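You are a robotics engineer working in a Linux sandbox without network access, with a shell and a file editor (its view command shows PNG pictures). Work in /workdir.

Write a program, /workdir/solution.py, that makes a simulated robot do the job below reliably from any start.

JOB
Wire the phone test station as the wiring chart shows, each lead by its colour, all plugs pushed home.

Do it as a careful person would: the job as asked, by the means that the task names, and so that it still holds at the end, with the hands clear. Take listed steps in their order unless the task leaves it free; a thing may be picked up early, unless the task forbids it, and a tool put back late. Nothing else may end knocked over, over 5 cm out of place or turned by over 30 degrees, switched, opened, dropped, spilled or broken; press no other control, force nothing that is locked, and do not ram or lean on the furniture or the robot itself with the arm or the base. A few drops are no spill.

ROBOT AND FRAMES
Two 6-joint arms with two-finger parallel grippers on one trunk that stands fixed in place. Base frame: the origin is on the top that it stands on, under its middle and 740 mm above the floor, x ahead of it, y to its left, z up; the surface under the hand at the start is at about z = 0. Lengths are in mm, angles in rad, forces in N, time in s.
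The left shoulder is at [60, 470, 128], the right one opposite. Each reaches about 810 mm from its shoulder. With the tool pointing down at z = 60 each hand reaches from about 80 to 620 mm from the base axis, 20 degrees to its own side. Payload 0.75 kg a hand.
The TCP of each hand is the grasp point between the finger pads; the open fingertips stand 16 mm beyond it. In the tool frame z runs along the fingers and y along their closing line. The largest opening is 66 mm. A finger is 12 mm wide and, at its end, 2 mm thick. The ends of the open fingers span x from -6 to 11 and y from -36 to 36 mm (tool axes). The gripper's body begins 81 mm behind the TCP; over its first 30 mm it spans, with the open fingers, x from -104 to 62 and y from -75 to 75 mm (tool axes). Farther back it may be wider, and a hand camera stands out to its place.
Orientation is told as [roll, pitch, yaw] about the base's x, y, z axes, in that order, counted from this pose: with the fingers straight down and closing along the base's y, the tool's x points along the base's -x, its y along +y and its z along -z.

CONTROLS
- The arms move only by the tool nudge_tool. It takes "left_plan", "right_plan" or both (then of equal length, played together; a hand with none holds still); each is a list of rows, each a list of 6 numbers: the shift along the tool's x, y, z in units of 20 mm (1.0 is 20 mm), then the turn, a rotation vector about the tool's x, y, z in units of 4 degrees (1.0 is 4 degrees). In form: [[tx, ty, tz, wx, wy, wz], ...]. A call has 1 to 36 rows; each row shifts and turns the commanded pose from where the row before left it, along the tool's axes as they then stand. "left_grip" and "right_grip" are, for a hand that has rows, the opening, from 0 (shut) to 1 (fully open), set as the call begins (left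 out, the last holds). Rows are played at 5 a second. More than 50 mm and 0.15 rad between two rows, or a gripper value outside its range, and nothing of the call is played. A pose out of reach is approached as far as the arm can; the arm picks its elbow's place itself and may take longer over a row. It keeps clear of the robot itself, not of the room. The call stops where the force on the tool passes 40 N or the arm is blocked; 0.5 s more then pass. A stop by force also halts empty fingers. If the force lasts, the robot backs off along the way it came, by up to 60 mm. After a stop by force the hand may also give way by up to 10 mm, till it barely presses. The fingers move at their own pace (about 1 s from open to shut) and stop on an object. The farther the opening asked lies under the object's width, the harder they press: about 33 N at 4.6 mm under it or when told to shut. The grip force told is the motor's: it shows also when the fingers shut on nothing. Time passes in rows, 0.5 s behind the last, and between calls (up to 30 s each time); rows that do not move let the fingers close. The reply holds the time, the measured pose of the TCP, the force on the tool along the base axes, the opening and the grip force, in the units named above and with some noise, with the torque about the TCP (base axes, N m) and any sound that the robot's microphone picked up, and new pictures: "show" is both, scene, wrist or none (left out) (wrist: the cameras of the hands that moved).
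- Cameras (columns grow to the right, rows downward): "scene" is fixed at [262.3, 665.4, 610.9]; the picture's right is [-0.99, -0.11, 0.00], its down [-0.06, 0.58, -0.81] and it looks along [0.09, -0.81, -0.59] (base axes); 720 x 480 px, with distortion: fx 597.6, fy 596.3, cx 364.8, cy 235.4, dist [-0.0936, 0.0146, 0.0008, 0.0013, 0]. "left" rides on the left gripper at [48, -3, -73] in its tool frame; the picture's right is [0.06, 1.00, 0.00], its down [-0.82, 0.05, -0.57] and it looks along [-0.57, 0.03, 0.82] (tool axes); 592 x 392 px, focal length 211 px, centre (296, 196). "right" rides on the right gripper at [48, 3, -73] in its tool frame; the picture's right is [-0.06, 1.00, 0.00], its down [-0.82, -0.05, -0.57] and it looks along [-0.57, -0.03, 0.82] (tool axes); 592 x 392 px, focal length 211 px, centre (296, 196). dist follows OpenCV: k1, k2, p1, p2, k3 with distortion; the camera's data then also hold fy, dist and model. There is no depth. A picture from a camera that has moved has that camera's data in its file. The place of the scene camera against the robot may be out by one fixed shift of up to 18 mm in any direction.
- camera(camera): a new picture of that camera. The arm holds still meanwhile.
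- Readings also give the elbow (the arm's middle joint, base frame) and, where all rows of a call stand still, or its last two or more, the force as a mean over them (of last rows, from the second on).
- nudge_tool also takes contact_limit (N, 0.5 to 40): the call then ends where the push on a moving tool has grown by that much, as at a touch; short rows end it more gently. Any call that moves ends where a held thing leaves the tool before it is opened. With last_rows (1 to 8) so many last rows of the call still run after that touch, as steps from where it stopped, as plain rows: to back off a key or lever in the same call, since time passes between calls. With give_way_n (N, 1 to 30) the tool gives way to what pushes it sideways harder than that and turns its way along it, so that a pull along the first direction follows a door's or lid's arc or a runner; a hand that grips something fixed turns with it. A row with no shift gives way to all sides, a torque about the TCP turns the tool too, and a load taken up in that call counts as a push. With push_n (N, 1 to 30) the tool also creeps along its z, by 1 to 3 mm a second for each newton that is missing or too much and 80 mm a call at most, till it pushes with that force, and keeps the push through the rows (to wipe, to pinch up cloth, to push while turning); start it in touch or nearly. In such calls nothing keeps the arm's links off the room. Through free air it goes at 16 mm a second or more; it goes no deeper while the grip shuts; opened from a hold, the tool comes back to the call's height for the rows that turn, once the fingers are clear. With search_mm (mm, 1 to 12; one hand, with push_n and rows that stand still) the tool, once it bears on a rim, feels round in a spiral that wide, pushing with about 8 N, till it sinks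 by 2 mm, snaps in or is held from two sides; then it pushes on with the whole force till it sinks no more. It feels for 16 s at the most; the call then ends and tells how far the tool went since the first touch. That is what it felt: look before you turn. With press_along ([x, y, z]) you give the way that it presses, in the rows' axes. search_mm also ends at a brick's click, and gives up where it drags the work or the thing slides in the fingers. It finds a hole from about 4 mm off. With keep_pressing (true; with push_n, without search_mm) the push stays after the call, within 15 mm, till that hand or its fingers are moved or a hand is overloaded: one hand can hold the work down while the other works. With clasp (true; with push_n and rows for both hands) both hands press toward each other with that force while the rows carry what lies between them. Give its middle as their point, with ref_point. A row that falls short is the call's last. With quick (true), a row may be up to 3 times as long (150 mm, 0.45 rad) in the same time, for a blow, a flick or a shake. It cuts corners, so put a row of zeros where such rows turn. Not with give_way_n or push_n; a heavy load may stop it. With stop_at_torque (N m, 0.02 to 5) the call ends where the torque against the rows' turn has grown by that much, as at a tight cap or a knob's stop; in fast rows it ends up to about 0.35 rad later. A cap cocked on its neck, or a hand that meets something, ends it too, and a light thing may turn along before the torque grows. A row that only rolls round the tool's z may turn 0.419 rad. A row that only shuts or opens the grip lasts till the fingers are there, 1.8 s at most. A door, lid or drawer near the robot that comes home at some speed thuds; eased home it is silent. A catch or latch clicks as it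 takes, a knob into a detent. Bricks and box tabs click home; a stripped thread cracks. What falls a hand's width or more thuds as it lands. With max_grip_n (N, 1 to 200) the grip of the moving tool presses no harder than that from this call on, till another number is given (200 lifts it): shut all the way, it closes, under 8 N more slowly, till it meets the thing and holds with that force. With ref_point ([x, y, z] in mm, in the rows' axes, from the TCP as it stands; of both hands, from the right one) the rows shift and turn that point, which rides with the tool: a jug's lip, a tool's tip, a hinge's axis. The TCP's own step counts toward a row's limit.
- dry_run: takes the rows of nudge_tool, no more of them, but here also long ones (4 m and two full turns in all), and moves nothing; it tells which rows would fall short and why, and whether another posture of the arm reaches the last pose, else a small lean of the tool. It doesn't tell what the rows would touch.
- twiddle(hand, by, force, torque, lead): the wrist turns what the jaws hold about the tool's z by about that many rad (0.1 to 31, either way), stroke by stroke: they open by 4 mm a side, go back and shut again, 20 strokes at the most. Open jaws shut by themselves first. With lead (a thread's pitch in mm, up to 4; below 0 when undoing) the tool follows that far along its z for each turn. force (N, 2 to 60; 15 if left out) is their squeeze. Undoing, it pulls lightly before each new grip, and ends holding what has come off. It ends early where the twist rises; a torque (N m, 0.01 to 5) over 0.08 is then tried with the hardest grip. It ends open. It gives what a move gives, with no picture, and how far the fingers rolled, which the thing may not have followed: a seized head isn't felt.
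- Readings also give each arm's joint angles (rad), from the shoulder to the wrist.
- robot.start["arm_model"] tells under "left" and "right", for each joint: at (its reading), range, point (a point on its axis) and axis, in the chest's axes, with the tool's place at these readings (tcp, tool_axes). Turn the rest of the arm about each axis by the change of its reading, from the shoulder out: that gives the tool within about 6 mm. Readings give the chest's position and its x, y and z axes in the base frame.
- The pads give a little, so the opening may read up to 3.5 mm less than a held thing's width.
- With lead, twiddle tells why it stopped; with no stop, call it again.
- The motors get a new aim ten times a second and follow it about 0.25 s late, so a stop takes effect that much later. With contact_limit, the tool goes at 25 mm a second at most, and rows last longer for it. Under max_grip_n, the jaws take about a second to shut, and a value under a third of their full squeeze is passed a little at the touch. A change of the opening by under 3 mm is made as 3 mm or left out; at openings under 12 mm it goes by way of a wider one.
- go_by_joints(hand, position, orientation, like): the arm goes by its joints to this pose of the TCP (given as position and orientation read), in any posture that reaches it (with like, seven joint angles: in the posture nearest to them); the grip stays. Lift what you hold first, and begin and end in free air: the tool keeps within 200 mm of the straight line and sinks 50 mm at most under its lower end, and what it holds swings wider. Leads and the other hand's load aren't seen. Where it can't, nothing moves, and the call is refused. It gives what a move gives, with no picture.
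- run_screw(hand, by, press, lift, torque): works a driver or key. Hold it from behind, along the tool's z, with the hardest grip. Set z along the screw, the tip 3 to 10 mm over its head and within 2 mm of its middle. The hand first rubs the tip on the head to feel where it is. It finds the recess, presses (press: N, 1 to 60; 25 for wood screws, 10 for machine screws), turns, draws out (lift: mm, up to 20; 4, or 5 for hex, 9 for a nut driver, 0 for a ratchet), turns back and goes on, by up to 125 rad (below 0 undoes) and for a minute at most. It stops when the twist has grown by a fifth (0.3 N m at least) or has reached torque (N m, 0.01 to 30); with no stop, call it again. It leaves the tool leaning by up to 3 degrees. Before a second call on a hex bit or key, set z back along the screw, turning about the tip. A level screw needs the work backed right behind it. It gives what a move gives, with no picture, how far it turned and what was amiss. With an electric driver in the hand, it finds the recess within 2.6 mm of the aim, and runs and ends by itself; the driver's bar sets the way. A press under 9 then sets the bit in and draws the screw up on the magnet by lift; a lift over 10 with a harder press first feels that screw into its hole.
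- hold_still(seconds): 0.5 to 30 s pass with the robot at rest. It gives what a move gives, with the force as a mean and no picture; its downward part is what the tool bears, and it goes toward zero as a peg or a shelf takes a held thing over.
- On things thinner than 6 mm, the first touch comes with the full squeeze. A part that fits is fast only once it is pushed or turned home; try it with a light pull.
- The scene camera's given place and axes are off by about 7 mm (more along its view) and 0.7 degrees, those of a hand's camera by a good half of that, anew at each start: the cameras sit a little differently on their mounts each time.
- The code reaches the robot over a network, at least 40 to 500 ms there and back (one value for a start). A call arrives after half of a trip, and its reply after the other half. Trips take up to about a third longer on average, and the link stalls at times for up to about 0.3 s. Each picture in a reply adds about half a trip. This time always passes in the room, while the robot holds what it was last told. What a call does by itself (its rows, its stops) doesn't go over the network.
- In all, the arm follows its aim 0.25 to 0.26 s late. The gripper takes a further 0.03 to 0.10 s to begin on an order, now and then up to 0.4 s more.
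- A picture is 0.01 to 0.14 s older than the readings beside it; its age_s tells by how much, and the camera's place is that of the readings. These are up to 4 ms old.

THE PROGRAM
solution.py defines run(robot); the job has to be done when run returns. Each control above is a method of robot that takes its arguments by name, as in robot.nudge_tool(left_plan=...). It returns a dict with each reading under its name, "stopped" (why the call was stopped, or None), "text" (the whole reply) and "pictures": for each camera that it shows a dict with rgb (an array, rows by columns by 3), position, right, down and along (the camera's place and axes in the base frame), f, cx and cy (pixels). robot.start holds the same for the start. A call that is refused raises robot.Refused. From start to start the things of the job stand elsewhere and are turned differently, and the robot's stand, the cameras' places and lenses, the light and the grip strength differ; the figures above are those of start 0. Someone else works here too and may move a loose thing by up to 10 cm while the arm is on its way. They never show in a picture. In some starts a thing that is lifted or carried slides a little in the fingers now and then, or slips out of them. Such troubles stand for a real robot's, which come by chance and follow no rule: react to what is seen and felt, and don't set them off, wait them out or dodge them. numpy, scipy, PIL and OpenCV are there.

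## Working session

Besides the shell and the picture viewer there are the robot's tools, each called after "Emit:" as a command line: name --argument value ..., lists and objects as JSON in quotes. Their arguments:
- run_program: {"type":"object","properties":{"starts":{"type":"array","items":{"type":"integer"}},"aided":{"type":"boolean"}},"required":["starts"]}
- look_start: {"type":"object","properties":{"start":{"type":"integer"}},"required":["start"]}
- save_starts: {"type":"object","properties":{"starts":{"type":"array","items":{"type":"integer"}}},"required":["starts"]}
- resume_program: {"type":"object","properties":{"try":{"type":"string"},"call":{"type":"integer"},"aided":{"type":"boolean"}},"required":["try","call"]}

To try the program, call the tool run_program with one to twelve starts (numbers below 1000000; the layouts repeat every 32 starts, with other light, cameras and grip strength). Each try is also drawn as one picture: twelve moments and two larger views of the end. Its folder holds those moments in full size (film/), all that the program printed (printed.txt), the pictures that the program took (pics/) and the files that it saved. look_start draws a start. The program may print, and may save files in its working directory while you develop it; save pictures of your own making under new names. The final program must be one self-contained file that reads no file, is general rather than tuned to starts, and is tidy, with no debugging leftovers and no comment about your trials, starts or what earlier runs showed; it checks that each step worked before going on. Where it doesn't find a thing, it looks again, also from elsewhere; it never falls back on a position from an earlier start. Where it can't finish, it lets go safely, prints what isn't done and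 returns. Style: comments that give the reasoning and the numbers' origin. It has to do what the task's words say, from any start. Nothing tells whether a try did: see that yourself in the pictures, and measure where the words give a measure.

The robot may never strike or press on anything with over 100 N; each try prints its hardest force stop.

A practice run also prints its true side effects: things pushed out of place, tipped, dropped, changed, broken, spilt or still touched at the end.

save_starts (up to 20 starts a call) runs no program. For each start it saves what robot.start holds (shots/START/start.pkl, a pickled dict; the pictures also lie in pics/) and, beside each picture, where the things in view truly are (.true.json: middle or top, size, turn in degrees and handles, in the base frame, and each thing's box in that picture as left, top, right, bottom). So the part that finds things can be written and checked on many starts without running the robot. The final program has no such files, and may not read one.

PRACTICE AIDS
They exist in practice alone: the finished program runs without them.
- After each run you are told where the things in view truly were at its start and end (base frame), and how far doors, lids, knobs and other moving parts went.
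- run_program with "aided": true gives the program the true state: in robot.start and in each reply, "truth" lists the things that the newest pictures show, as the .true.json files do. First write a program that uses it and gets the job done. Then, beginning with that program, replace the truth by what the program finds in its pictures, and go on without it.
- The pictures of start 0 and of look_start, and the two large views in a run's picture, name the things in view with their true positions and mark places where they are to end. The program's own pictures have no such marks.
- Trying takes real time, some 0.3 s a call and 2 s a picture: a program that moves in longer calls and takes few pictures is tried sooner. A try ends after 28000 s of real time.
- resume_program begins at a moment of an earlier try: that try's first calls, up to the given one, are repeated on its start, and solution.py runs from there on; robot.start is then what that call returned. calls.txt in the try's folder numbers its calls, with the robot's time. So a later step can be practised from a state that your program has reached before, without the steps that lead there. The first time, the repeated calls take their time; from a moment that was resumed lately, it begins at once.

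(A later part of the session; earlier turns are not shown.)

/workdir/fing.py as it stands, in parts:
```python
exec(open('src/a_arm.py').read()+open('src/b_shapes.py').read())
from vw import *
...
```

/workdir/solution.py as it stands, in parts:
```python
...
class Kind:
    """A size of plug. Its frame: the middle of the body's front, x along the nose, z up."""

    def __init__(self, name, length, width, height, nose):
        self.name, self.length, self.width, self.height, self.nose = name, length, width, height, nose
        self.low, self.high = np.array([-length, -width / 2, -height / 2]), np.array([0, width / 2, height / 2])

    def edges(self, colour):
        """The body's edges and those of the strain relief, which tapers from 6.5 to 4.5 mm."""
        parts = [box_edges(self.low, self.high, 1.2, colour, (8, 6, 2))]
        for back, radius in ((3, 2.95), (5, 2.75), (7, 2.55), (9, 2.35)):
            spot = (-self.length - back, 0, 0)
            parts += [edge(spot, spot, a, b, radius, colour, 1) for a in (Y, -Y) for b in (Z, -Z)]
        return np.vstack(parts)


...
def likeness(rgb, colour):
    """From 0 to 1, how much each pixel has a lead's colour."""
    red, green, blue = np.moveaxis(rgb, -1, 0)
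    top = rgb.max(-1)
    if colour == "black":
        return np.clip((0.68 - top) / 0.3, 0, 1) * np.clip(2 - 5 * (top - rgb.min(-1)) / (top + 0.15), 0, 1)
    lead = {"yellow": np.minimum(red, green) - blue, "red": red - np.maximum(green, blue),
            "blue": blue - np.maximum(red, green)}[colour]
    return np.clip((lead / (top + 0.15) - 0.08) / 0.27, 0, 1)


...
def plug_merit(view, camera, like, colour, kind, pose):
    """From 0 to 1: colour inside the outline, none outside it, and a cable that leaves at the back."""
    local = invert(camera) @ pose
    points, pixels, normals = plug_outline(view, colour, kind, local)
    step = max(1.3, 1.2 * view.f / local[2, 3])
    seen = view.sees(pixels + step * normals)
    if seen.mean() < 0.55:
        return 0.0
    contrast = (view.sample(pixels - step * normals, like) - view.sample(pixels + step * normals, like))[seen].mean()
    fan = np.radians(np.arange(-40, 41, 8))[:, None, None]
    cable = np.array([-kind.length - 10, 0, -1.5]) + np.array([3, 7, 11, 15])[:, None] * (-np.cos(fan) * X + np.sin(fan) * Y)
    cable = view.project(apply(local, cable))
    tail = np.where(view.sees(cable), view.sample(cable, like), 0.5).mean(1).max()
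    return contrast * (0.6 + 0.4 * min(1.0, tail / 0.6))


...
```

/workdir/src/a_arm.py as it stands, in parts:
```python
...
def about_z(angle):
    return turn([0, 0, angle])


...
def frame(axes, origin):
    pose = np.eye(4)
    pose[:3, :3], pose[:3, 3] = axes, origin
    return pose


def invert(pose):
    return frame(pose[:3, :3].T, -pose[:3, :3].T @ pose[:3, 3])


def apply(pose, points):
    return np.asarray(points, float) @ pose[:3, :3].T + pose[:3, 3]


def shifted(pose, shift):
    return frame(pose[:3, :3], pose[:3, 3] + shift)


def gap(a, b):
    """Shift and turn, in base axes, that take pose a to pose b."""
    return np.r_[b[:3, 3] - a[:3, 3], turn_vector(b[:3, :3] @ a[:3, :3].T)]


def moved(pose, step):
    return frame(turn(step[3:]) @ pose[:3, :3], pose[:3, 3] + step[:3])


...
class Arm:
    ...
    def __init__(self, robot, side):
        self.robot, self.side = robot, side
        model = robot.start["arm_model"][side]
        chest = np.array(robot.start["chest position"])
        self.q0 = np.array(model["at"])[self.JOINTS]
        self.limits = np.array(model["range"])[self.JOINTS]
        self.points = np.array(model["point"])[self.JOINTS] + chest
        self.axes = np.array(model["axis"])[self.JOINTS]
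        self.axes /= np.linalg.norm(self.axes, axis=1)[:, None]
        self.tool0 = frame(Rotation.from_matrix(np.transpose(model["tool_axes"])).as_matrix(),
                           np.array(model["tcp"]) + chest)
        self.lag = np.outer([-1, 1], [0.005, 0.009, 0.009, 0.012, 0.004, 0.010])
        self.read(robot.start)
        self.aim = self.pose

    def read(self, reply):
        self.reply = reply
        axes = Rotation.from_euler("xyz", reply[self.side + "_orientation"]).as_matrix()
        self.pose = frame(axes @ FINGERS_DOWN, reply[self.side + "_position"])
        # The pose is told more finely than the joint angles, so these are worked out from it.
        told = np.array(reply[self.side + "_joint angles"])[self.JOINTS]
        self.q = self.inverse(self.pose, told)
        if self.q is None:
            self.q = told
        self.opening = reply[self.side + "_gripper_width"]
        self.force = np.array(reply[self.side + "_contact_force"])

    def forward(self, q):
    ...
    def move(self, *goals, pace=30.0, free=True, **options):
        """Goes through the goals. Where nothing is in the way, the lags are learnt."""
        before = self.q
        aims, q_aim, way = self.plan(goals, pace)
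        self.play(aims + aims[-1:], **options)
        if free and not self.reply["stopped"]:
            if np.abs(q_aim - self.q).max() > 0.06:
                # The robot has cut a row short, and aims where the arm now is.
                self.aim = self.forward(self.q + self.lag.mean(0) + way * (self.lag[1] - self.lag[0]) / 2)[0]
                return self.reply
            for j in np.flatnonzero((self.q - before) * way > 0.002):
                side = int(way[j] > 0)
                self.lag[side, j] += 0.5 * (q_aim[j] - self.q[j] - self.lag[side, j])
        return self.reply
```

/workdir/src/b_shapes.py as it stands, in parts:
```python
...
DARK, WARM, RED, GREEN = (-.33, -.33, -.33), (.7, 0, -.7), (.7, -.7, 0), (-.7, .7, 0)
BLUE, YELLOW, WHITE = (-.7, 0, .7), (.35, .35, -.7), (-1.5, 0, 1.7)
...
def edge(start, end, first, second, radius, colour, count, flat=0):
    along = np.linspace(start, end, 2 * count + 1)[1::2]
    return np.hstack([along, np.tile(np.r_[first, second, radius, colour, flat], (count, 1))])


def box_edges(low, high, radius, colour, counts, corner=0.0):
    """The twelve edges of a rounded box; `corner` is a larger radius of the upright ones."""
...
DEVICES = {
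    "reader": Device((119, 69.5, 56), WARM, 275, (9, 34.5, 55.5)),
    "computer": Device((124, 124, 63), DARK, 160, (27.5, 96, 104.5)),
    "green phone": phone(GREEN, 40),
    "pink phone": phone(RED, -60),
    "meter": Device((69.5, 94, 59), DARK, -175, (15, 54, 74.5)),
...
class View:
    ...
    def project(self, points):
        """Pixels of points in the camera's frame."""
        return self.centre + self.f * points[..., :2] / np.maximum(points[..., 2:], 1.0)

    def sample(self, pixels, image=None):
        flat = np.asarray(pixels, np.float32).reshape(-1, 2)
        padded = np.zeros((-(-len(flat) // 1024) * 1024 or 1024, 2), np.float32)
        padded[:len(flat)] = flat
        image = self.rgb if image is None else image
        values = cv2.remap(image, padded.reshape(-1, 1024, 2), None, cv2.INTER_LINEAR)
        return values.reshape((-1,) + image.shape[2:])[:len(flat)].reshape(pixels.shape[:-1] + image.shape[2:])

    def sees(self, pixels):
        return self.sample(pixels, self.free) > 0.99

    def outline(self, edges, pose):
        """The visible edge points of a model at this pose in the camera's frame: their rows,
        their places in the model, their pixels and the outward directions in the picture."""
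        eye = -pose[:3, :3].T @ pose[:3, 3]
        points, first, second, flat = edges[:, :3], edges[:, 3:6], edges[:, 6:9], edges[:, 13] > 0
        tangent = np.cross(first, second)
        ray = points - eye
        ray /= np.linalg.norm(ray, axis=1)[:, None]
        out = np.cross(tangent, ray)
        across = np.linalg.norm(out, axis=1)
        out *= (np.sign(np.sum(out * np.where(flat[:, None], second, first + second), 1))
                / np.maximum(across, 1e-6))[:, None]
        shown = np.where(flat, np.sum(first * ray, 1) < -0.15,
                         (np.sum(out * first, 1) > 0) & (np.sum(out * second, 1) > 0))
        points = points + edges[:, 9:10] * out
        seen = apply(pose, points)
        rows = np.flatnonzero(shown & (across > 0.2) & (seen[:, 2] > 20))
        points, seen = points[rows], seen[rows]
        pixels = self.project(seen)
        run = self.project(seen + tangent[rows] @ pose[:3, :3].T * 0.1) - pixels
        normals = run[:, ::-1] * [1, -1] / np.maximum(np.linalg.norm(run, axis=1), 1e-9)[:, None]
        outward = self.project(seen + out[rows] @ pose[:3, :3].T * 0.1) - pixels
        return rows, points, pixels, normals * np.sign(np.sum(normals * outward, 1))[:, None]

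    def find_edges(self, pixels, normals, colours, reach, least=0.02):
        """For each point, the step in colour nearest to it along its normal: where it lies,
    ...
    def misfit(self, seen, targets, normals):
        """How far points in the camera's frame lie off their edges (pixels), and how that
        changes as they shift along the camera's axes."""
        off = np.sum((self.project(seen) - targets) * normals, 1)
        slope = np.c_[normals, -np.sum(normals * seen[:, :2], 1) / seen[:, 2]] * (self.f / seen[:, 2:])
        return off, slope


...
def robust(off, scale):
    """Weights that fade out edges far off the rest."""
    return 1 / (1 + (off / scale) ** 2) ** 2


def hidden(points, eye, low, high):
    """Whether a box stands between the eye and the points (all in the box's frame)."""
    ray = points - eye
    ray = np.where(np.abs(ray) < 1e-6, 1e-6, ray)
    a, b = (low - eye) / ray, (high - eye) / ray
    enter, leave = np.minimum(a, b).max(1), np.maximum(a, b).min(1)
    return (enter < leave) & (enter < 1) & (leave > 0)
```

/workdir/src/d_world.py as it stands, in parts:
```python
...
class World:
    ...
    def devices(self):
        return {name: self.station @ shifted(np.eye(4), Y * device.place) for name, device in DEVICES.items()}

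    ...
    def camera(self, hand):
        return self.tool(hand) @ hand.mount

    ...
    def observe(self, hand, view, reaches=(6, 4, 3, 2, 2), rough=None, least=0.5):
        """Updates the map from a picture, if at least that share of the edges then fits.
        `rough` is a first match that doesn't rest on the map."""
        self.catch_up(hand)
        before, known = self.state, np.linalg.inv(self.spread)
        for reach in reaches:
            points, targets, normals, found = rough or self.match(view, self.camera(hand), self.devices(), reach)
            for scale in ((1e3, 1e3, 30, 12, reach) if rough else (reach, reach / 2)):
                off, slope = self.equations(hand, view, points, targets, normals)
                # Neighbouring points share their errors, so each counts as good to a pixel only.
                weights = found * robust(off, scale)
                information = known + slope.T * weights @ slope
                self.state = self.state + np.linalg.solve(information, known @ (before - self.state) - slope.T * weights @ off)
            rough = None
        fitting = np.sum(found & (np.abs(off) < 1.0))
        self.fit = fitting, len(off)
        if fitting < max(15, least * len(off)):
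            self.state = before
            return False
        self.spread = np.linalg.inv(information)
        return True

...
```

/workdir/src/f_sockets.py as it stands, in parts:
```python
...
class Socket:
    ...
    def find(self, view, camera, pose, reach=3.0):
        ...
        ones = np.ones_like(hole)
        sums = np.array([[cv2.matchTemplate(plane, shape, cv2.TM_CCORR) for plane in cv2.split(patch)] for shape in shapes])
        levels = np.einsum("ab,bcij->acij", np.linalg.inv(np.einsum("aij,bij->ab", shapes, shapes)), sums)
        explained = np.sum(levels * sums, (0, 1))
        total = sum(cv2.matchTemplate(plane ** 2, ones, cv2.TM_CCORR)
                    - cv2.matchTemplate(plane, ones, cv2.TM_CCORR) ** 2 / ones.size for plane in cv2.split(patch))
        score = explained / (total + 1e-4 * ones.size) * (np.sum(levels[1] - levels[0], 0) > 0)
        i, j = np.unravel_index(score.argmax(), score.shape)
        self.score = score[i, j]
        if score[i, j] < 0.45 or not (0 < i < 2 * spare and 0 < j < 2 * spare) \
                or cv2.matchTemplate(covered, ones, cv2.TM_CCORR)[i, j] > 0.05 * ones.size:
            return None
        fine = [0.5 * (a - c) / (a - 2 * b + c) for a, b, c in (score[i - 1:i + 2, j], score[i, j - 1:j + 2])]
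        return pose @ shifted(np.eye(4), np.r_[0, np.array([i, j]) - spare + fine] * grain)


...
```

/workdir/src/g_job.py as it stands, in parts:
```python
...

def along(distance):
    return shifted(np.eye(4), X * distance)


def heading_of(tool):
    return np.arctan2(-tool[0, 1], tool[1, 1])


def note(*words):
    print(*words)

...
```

View /workdir/view/a.png

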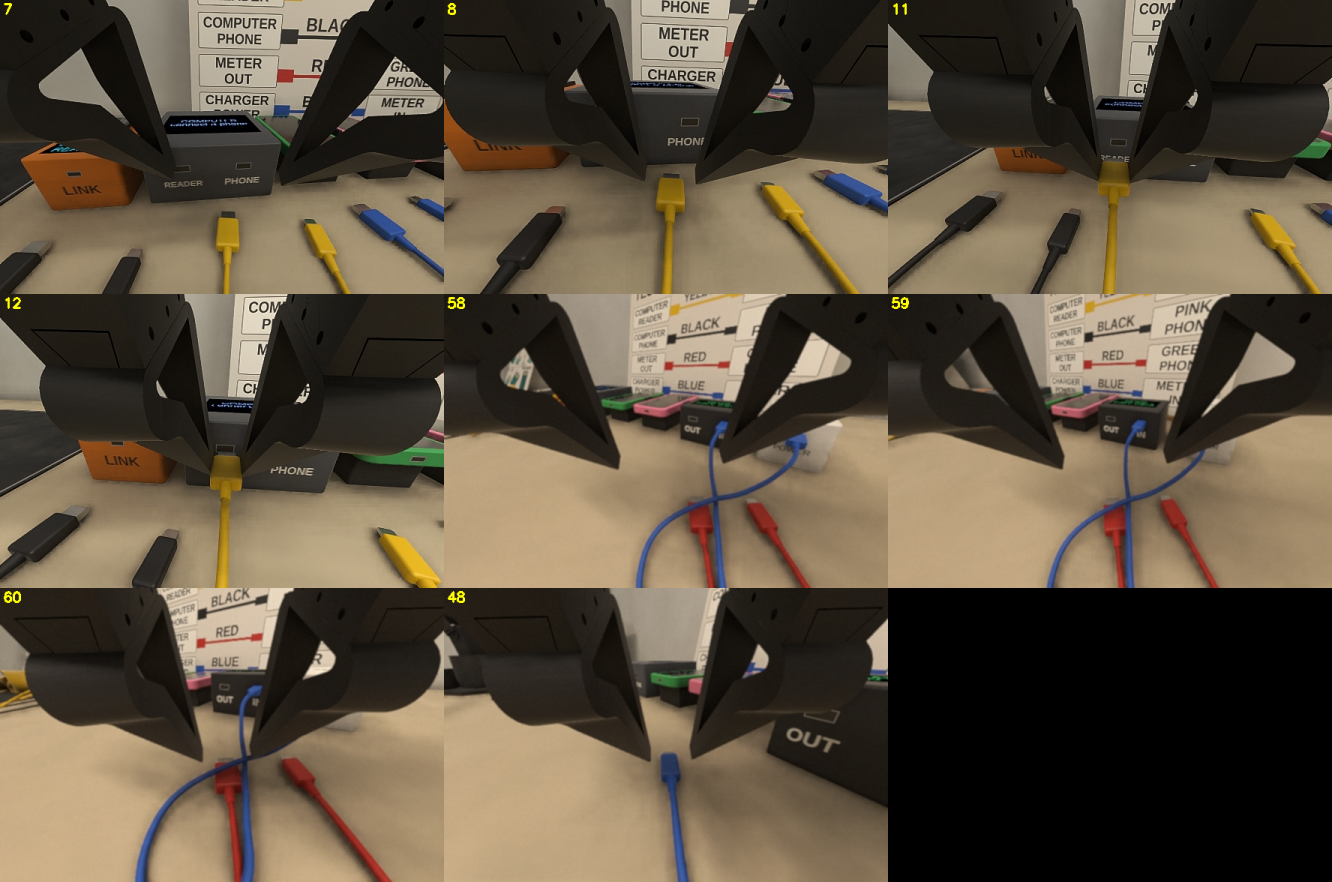

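```bash
cd /workdir; cp -r src src_ctx2; python3 - <<'EOF'
import re
s=open('src/a_arm.py').read()
a=s.index('            for j in np.flatnonzero((self.q - before) * way > 0.002):')
s=s[:a]+'''            for j in np.flatnonzero(way):
                side = int(way[j] > 0)
                error = q_aim[j] - self.q[j] - self.lag[side, j]
                # A joint that hasn't stirred tells only that its lag is at least as large.
                if (self.q[j] - before[j]) * way[j] > 0.002 or error * way[j] > 0:
                    self.lag[side, j] += 0.6 * error
        return self.reply
'''
s=s.replace('''        self.read(robot.start)
        self.aim = self.pose
''','''        self.heard = ""
        self.read(robot.start)
        self.aim = self.pose
''').replace('''        self.force = np.array(reply[self.side + "_contact_force"])
''','''        self.heard += str(reply.get("heard", ""))
''').replace('''def gap(a, b):''','''def along(distance):
    return shifted(np.eye(4), (distance, 0, 0))


def lattice(*ranges):
    """All points whose coordinates come from these ranges, as a list."""
    return np.stack(np.meshgrid(*ranges, indexing="ij"), -1).reshape(-1, len(ranges)).astype(float)


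def gap(a, b):''')
open('src/a_arm.py','w').write(s)

s=open('src/b_shapes.py').read()
s=s.replace('''    def outline(self, edges, pose):''','''    def without(self, mask):
        """The same picture, with more of it marked as covered."""
        view = copy.copy(self)
        view.free = self.free * (mask < 0.5)
        return view

    def outline(self, edges, pose):''')
open('src/b_shapes.py','w').write(s)
s=open('src/a_arm.py').read()
open('src/a_arm.py','w').write('import copy\n\n'+s)
EOF
cat > src/e_plugs.py <<'EOF'


# ---------------------------------------------------------------- plugs and cables

class Kind:
    """A size of plug. Its frame: the middle of the body's front, x along the nose, z up."""

    def __init__(self, name, length, width, height, nose):
        self.name, self.length, self.width, self.height, self.nose = name, length, width, height, nose
        self.low, self.high = np.array([-length, -width / 2, -height / 2]), np.array([0, width / 2, height / 2])

    def edges(self, colour):
        """The body's edges and those of the strain relief, which tapers from 6.5 to 4.5 mm."""
        parts = [box_edges(self.low, self.high, 1.2, colour, (8, 6, 2))]
        for back, radius in ((3, 2.95), (5, 2.75), (7, 2.55), (9, 2.35)):
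            spot = (-self.length - back, 0, 0)
            parts += [edge(spot, spot, a, b, radius, colour, 1) for a in (Y, -Y) for b in (Z, -Z)]
        return np.vstack(parts)


WIDE, NARROW = Kind("wide", 24, 17, 9, 9), Kind("narrow", 23, 12, 8, 7)
RELIEF, CABLE = 10.0, 3.5       # the strain relief's length and the cable's thickness
LEADS = {"yellow": YELLOW, "black": DARK, "red": RED, "blue": BLUE}
PLUG_EDGES = {(colour, kind): kind.edges(LEADS[colour]) for colour in LEADS for kind in (WIDE, NARROW)}


class Plug:
    def __init__(self, colour, kind, pose, merit=1.0):
        self.colour, self.kind, self.pose, self.merit = colour, kind, pose, merit

    @property
    def middle(self):
        return apply(self.pose, (-self.kind.length / 2, 0, 0))

    @property
    def heading(self):
        return np.arctan2(self.pose[1, 0], self.pose[0, 0])

    def level(self):
        return frame(about_z(self.heading), self.pose[:3, 3])

    def at(self, pose, merit=1.0):
        return Plug(self.colour, self.kind, pose, merit)

    def outline(self, view, pose):
        """The outline at this pose in the camera's frame, less what the plug itself covers."""
        edges, kind = PLUG_EDGES[self.colour, self.kind], self.kind
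        rows, points, pixels, normals = view.outline(edges, pose)
        eye = invert(pose)[:3, 3]
        beyond = points + 60 * (points - eye) / np.linalg.norm(points - eye, axis=1)[:, None]
        relief = edges[rows, 9] > 2
        clear = np.where(relief, ~hidden(beyond, eye, kind.low - 0.8, kind.high + 0.8),
                         ~hidden(beyond, eye, np.array([-kind.length - 40, -3.6, -3.6]),
                                 np.array([-kind.length, 3.6, 3.6])))
        return points[clear], pixels[clear], normals[clear]


def likeness(rgb, colour):
    """From 0 to 1, how much each pixel has a lead's colour."""
    red, green, blue = np.moveaxis(rgb, -1, 0)
    top = rgb.max(-1)
    if colour == "black":
        return np.clip((0.68 - top) / 0.3, 0, 1) * np.clip(2 - 5 * (top - rgb.min(-1)) / (top + 0.15), 0, 1)
    lead = {"yellow": np.minimum(red, green) - blue, "red": red - np.maximum(green, blue),
            "blue": blue - np.maximum(red, green)}[colour]
    return np.clip((lead / (top + 0.15) - 0.08) / 0.27, 0, 1)


def disc(size):
    return cv2.getStructuringElement(cv2.MORPH_ELLIPSE, (size, size))


class Sight:
    """What a picture shows of the leads, given the camera's pose."""

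    def __init__(self, view, camera, devices):
        self.view, self.camera, self.into = view, camera, invert(camera)
        self.like = {colour: np.float32(likeness(view.rgb, colour)) for colour in LEADS}
        rays = np.c_[(lattice(*(np.arange(0, n, 2) for n in view.size)) - view.centre) / view.f,
                     np.ones(view.size.prod() // 4)] @ camera[:3, :3].T
        bench = rays[:, 2] < -0.1
        ground = camera[:3, 3] + rays * (camera[2, 3] / np.maximum(-rays[:, 2], 0.1))[:, None]
        for name, pose in devices.items():
            bench &= ~hidden(apply(invert(pose), ground), apply(invert(pose), camera[:3, 3]),
                             DEVICES[name].low * [1, 1, 0] - 3, DEVICES[name].high + 3)
        self.bench = view.free * np.kron(bench.reshape(view.size // 2).T, np.ones((2, 2), np.float32))
        # Shadows and the mat are dark too, but broader than any plug.
        black = self.like["black"] - cv2.morphologyEx(self.like["black"], cv2.MORPH_OPEN, np.ones((41, 41)))
        self.leads = {colour: like * self.bench for colour, like in {**self.like, "black": 2 * black - 1}.items()}

    def pixels(self, points):
        return self.view.project(apply(self.into, points))

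    def read(self, image, points):
        return self.view.sample(self.pixels(points), image)

    def foreign(self, colour):
        """Where other leads lie on the bench."""
        others = np.max([like for other, like in self.leads.items() if other != colour], 0)
        return np.uint8((others > 0.5) & (others > self.like[colour]))

    def past_others(self, colour):
        """The picture less what other leads cover, with their blurred rims."""
        return self.view.without(cv2.dilate(cv2.morphologyEx(self.foreign(colour), cv2.MORPH_OPEN, disc(3)), disc(3)))

    def slide(self, view, plug, shifts):
        """Slides the outline by these shifts in the plug's axes, to where it best parts the
        lead's colour from the rest."""
        local, like = self.into @ plug.pose, self.like[plug.colour]
        points, _, normals = plug.outline(view, local)
        pixels = view.project(apply(local, points + shifts[:, None]))
        step = max(1.3, 1.5 * view.f / max(local[2, 3], 20)) * normals
        contrast = (view.sample(pixels - step, like) - view.sample(pixels + step, like)) * view.sees(pixels)
        score = contrast.sum(1) / max(len(points), 1)
        return plug.at(plug.pose @ shifted(np.eye(4), shifts[score.argmax()]), score.max())

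    def fit(self, view, plug, doubt, reaches=(3, 2, 2), first=None):
        """Fits a plug's pose to its edges, beginning at `first`. The rows of `doubt` are the
        ways in which it may be off, in its own axes. The merit is the share of edges that fit."""
        known, start = np.linalg.inv(doubt.T @ doubt), self.into @ plug.pose
        change = np.zeros(6) if first is None else gap(np.eye(4), invert(plug.pose) @ first.pose)
        for reach in reaches:
            points, pixels, normals = plug.outline(view, start @ moved(np.eye(4), change))
            visible = view.sees(pixels)
            if visible.sum() < 6:
                return plug.at(plug.pose, 0.0)
            targets, found = view.find_edges(pixels, normals, np.tile(LEADS[plug.colour], (len(points), 1)), reach, 0.04)
            for scale in (reach, reach / 2):
                now = start @ moved(np.eye(4), change)
                off, slope = view.misfit(apply(now, points), targets, normals)
                slope = slope @ now[:3, :3]
                slope = np.c_[slope, np.cross(points, slope)]
                weights = found * robust(off, scale) / 0.6 ** 2
                change = change - np.linalg.solve(known + slope.T * weights @ slope, known @ change + slope.T * weights @ off)
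        return plug.at(plug.pose @ moved(np.eye(4), change), np.sum(found & (np.abs(off) < 0.9)) / visible.sum())

    def judge(self, view, plug):
        """From 0 to 1: colour inside the outline, none outside it, and a cable that leaves at the back."""
        local, like = self.into @ plug.pose, self.like[plug.colour]
        points, pixels, normals = plug.outline(view, local)
        step = max(1.3, 1.2 * view.f / max(local[2, 3], 20)) * normals
        seen = view.sees(pixels + step)
        if len(seen) == 0 or seen.mean() < 0.35 or self.view.sees(pixels + step).mean() < 0.55:
            return plug.at(plug.pose, 0.0)
        contrast = (view.sample(pixels - step, like) - view.sample(pixels + step, like))[seen].mean()
        fan = np.radians(np.arange(-40, 41, 8))[:, None, None]
        cable = (-plug.kind.length - RELIEF, 0, -1.5) + np.array([3, 7, 11, 15])[:, None] * (np.sin(fan) * Y - np.cos(fan) * X)
        cable = view.project(apply(local, cable))
        tail = np.where(view.sees(cable), view.sample(cable, like), 0.5).mean(1).max()
        return plug.at(plug.pose, contrast * (0.6 + 0.4 * min(1.0, tail / 0.6)) * (1 + plug.merit) / 2
                       * min(1.0, 0.65 + 0.5 * seen.mean()))

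    def find(self, colour, kinds):
        """The plugs of one colour that lie on the bench within 300 mm of the camera, best first."""
        view, like = self.past_others(colour), self.like[colour]
        eye, steps = self.camera[:3, 3], np.arange(-270, 270, 1.5)
        grid = lattice(eye[0] + steps, eye[1] + steps, [6]).reshape(len(steps), -1, 3)
        near = np.linalg.norm(grid - eye, axis=-1) < 300
        flat = np.float32(self.read(like * self.bench, grid) * near)
        covered = self.read(self.view.free - view.free, grid)
        flat = np.maximum(flat, np.minimum(cv2.morphologyEx(flat, cv2.MORPH_CLOSE, disc(9)), covered))
        # A body fills a 7 mm square, which no cable does, but not much of a 45 mm square.
        thick = cv2.GaussianBlur(cv2.erode(flat, np.ones((5, 5))), (0, 0), 3) - cv2.blur(flat, (31, 31)) * 0.6
        peaks = np.argwhere((thick > 0.05) & (thick >= cv2.dilate(thick, np.ones((15, 15)))))
        shifts, doubt = lattice(np.arange(-8, 8.1, 2), np.arange(-4.5, 4.6, 1.5), [0]), np.diag([5, 5, 0.3, 0.03, 0.02, 0.3])
        plugs = []
        for i, j in sorted(peaks, key=lambda peak: -thick[tuple(peak)])[:6]:
            trials = []
            for kind in kinds:
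                poses = [frame(about_z(heading), (*grid[i, j, :2], kind.height / 2)) @ along(kind.length / 2)
                         for heading in np.radians(np.arange(0, 360, 10))]
                slid = [self.slide(view, Plug(colour, kind, pose), shifts) for pose in poses]
                best = int(np.argmax([plug.merit for plug in slid]))
                opposite = max((slid[(best + k) % 36] for k in (17, 18, 19)), key=lambda plug: plug.merit)
                trials += [self.judge(view, self.fit(view, plug, doubt)) for plug in (slid[best], opposite)]
            plugs.append(max(trials, key=lambda plug: plug.merit))
        return sorted(plugs, key=lambda plug: -plug.merit)

    def track(self, plug, reach, height):
        """Finds a plug again within `reach` of where it was seen; `height` is the doubt in its z."""
        view, steps = self.past_others(plug.colour), np.arange(-reach, reach + 0.1, 1.0)
        slid = self.slide(view, plug, lattice(steps, steps, [0]))
        return self.judge(view, self.fit(view, slid, np.diag([3, 3, height, 0.05, 0.03, 0.08]), (4, 3, 2, 2)))

    def trail(self, plug, count=40):
        """Follows the plug's cable over the bench in steps of 4 mm, as far as it shows."""
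        own = np.where(self.bench > 0, np.maximum(self.like[plug.colour], 0.4 * self.foreign(plug.colour)), 0.4)
        own = cv2.GaussianBlur(np.float32(own), (0, 0), 1.2)
        paths = np.array([[[*apply(plug.pose, (2 - plug.kind.length - RELIEF, 0, 0))[:2], 2.5]]])
        headings, totals, bends = np.array([plug.heading + np.pi]), np.zeros(1), np.linspace(-0.3, 0.3, 7)
        for _ in range(count):
            headings = (headings[:, None] + bends).ravel()
            paths = np.repeat(paths, len(bends), 0)
            ends = paths[:, -1] + 4 * np.c_[np.cos(headings), np.sin(headings), 0 * headings]
            totals = (totals[:, None] - 4 * bends ** 2).ravel() + self.read(own, ends)
            order = np.argsort(-totals)
            # Of paths that have come to the same place and heading, only the best goes on.
            _, firsts = np.unique(np.round(np.c_[ends[:, :2] / 0.7, headings / 0.1])[order], axis=0, return_index=True)
            best = order[np.sort(firsts)[:120]]
            paths, headings, totals = np.concatenate([paths, ends[:, None]], 1)[best], headings[best], totals[best]
        lost = np.flatnonzero(np.convolve(self.read(own, paths[0]) < 0.25, np.ones(2), "valid") > 1)
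        return paths[0][:max(2, lost[0])] if len(lost) else paths[0]

    def clutter(self, plug=None, trail=None):
        """Where the picture shows any lead, less this plug and the first stretch of its cable."""
        if plug is None:
            return np.float32(np.max(list(self.leads.values()), 0) > 0.5)
        kind, own = plug.kind, np.zeros(self.bench.shape, np.uint8)
        for front, back, half in ((kind.nose + 1.5, 0, kind.width / 2), (1.5, -kind.length - 1.5, kind.width / 2 + 1.5),
                                  (0, -kind.length - RELIEF - 2, 5)):
            corners = apply(plug.pose, lattice((front, back), (-half, half), (-kind.height / 2, kind.height / 2)))
            cv2.fillConvexPoly(own, cv2.convexHull(np.int32(np.round(self.pixels(corners)))), 1)
        for start, end, depth in zip(trail, trail[1:], apply(self.into, trail)[:, 2]):
            ends = np.int32(np.round(self.pixels(np.array([start, end]))))
            cv2.line(own, *map(tuple, ends.tolist()), 1, int(2 * CABLE * self.view.f / max(depth, 40)) + 1)
        foreign = self.foreign(plug.colour)
        if plug.colour != "black":
            # The plug's own nose and shadow are dark, but they don't reach on beyond it as a black cable does.
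            black = np.uint8(self.leads["black"] > 0.5)
            count, labels = cv2.connectedComponents(black)
            stray = np.bincount(labels[(own == 0) & (black > 0)], minlength=count) < 40
            foreign[stray[labels] & (black > 0)] = 0
        return np.float32((foreign > 0) | (self.leads[plug.colour] > 0.5) & (own == 0))
EOF
cat > src/f_sockets.py.new <<'EOF'
EOF
rm src/f_sockets.py.new
python3 - <<'EOF'
s=open('/workdir/src/f_sockets.py').read()
s=s.replace("        self.score = score[i, j]\n","        self.score = score[i, j]  # DEV\n")
open('/workdir/src/f_sockets.py','w').write(s)
s=open('/workdir/src/d_world.py').read()
s=s.replace("        self.fit = fitting, len(off)\n","        self.fit = int(fitting), len(off)  # DEV\n")
open('/workdir/src/d_world.py','w').write(s)
EOF
```

```text
(no output)
```

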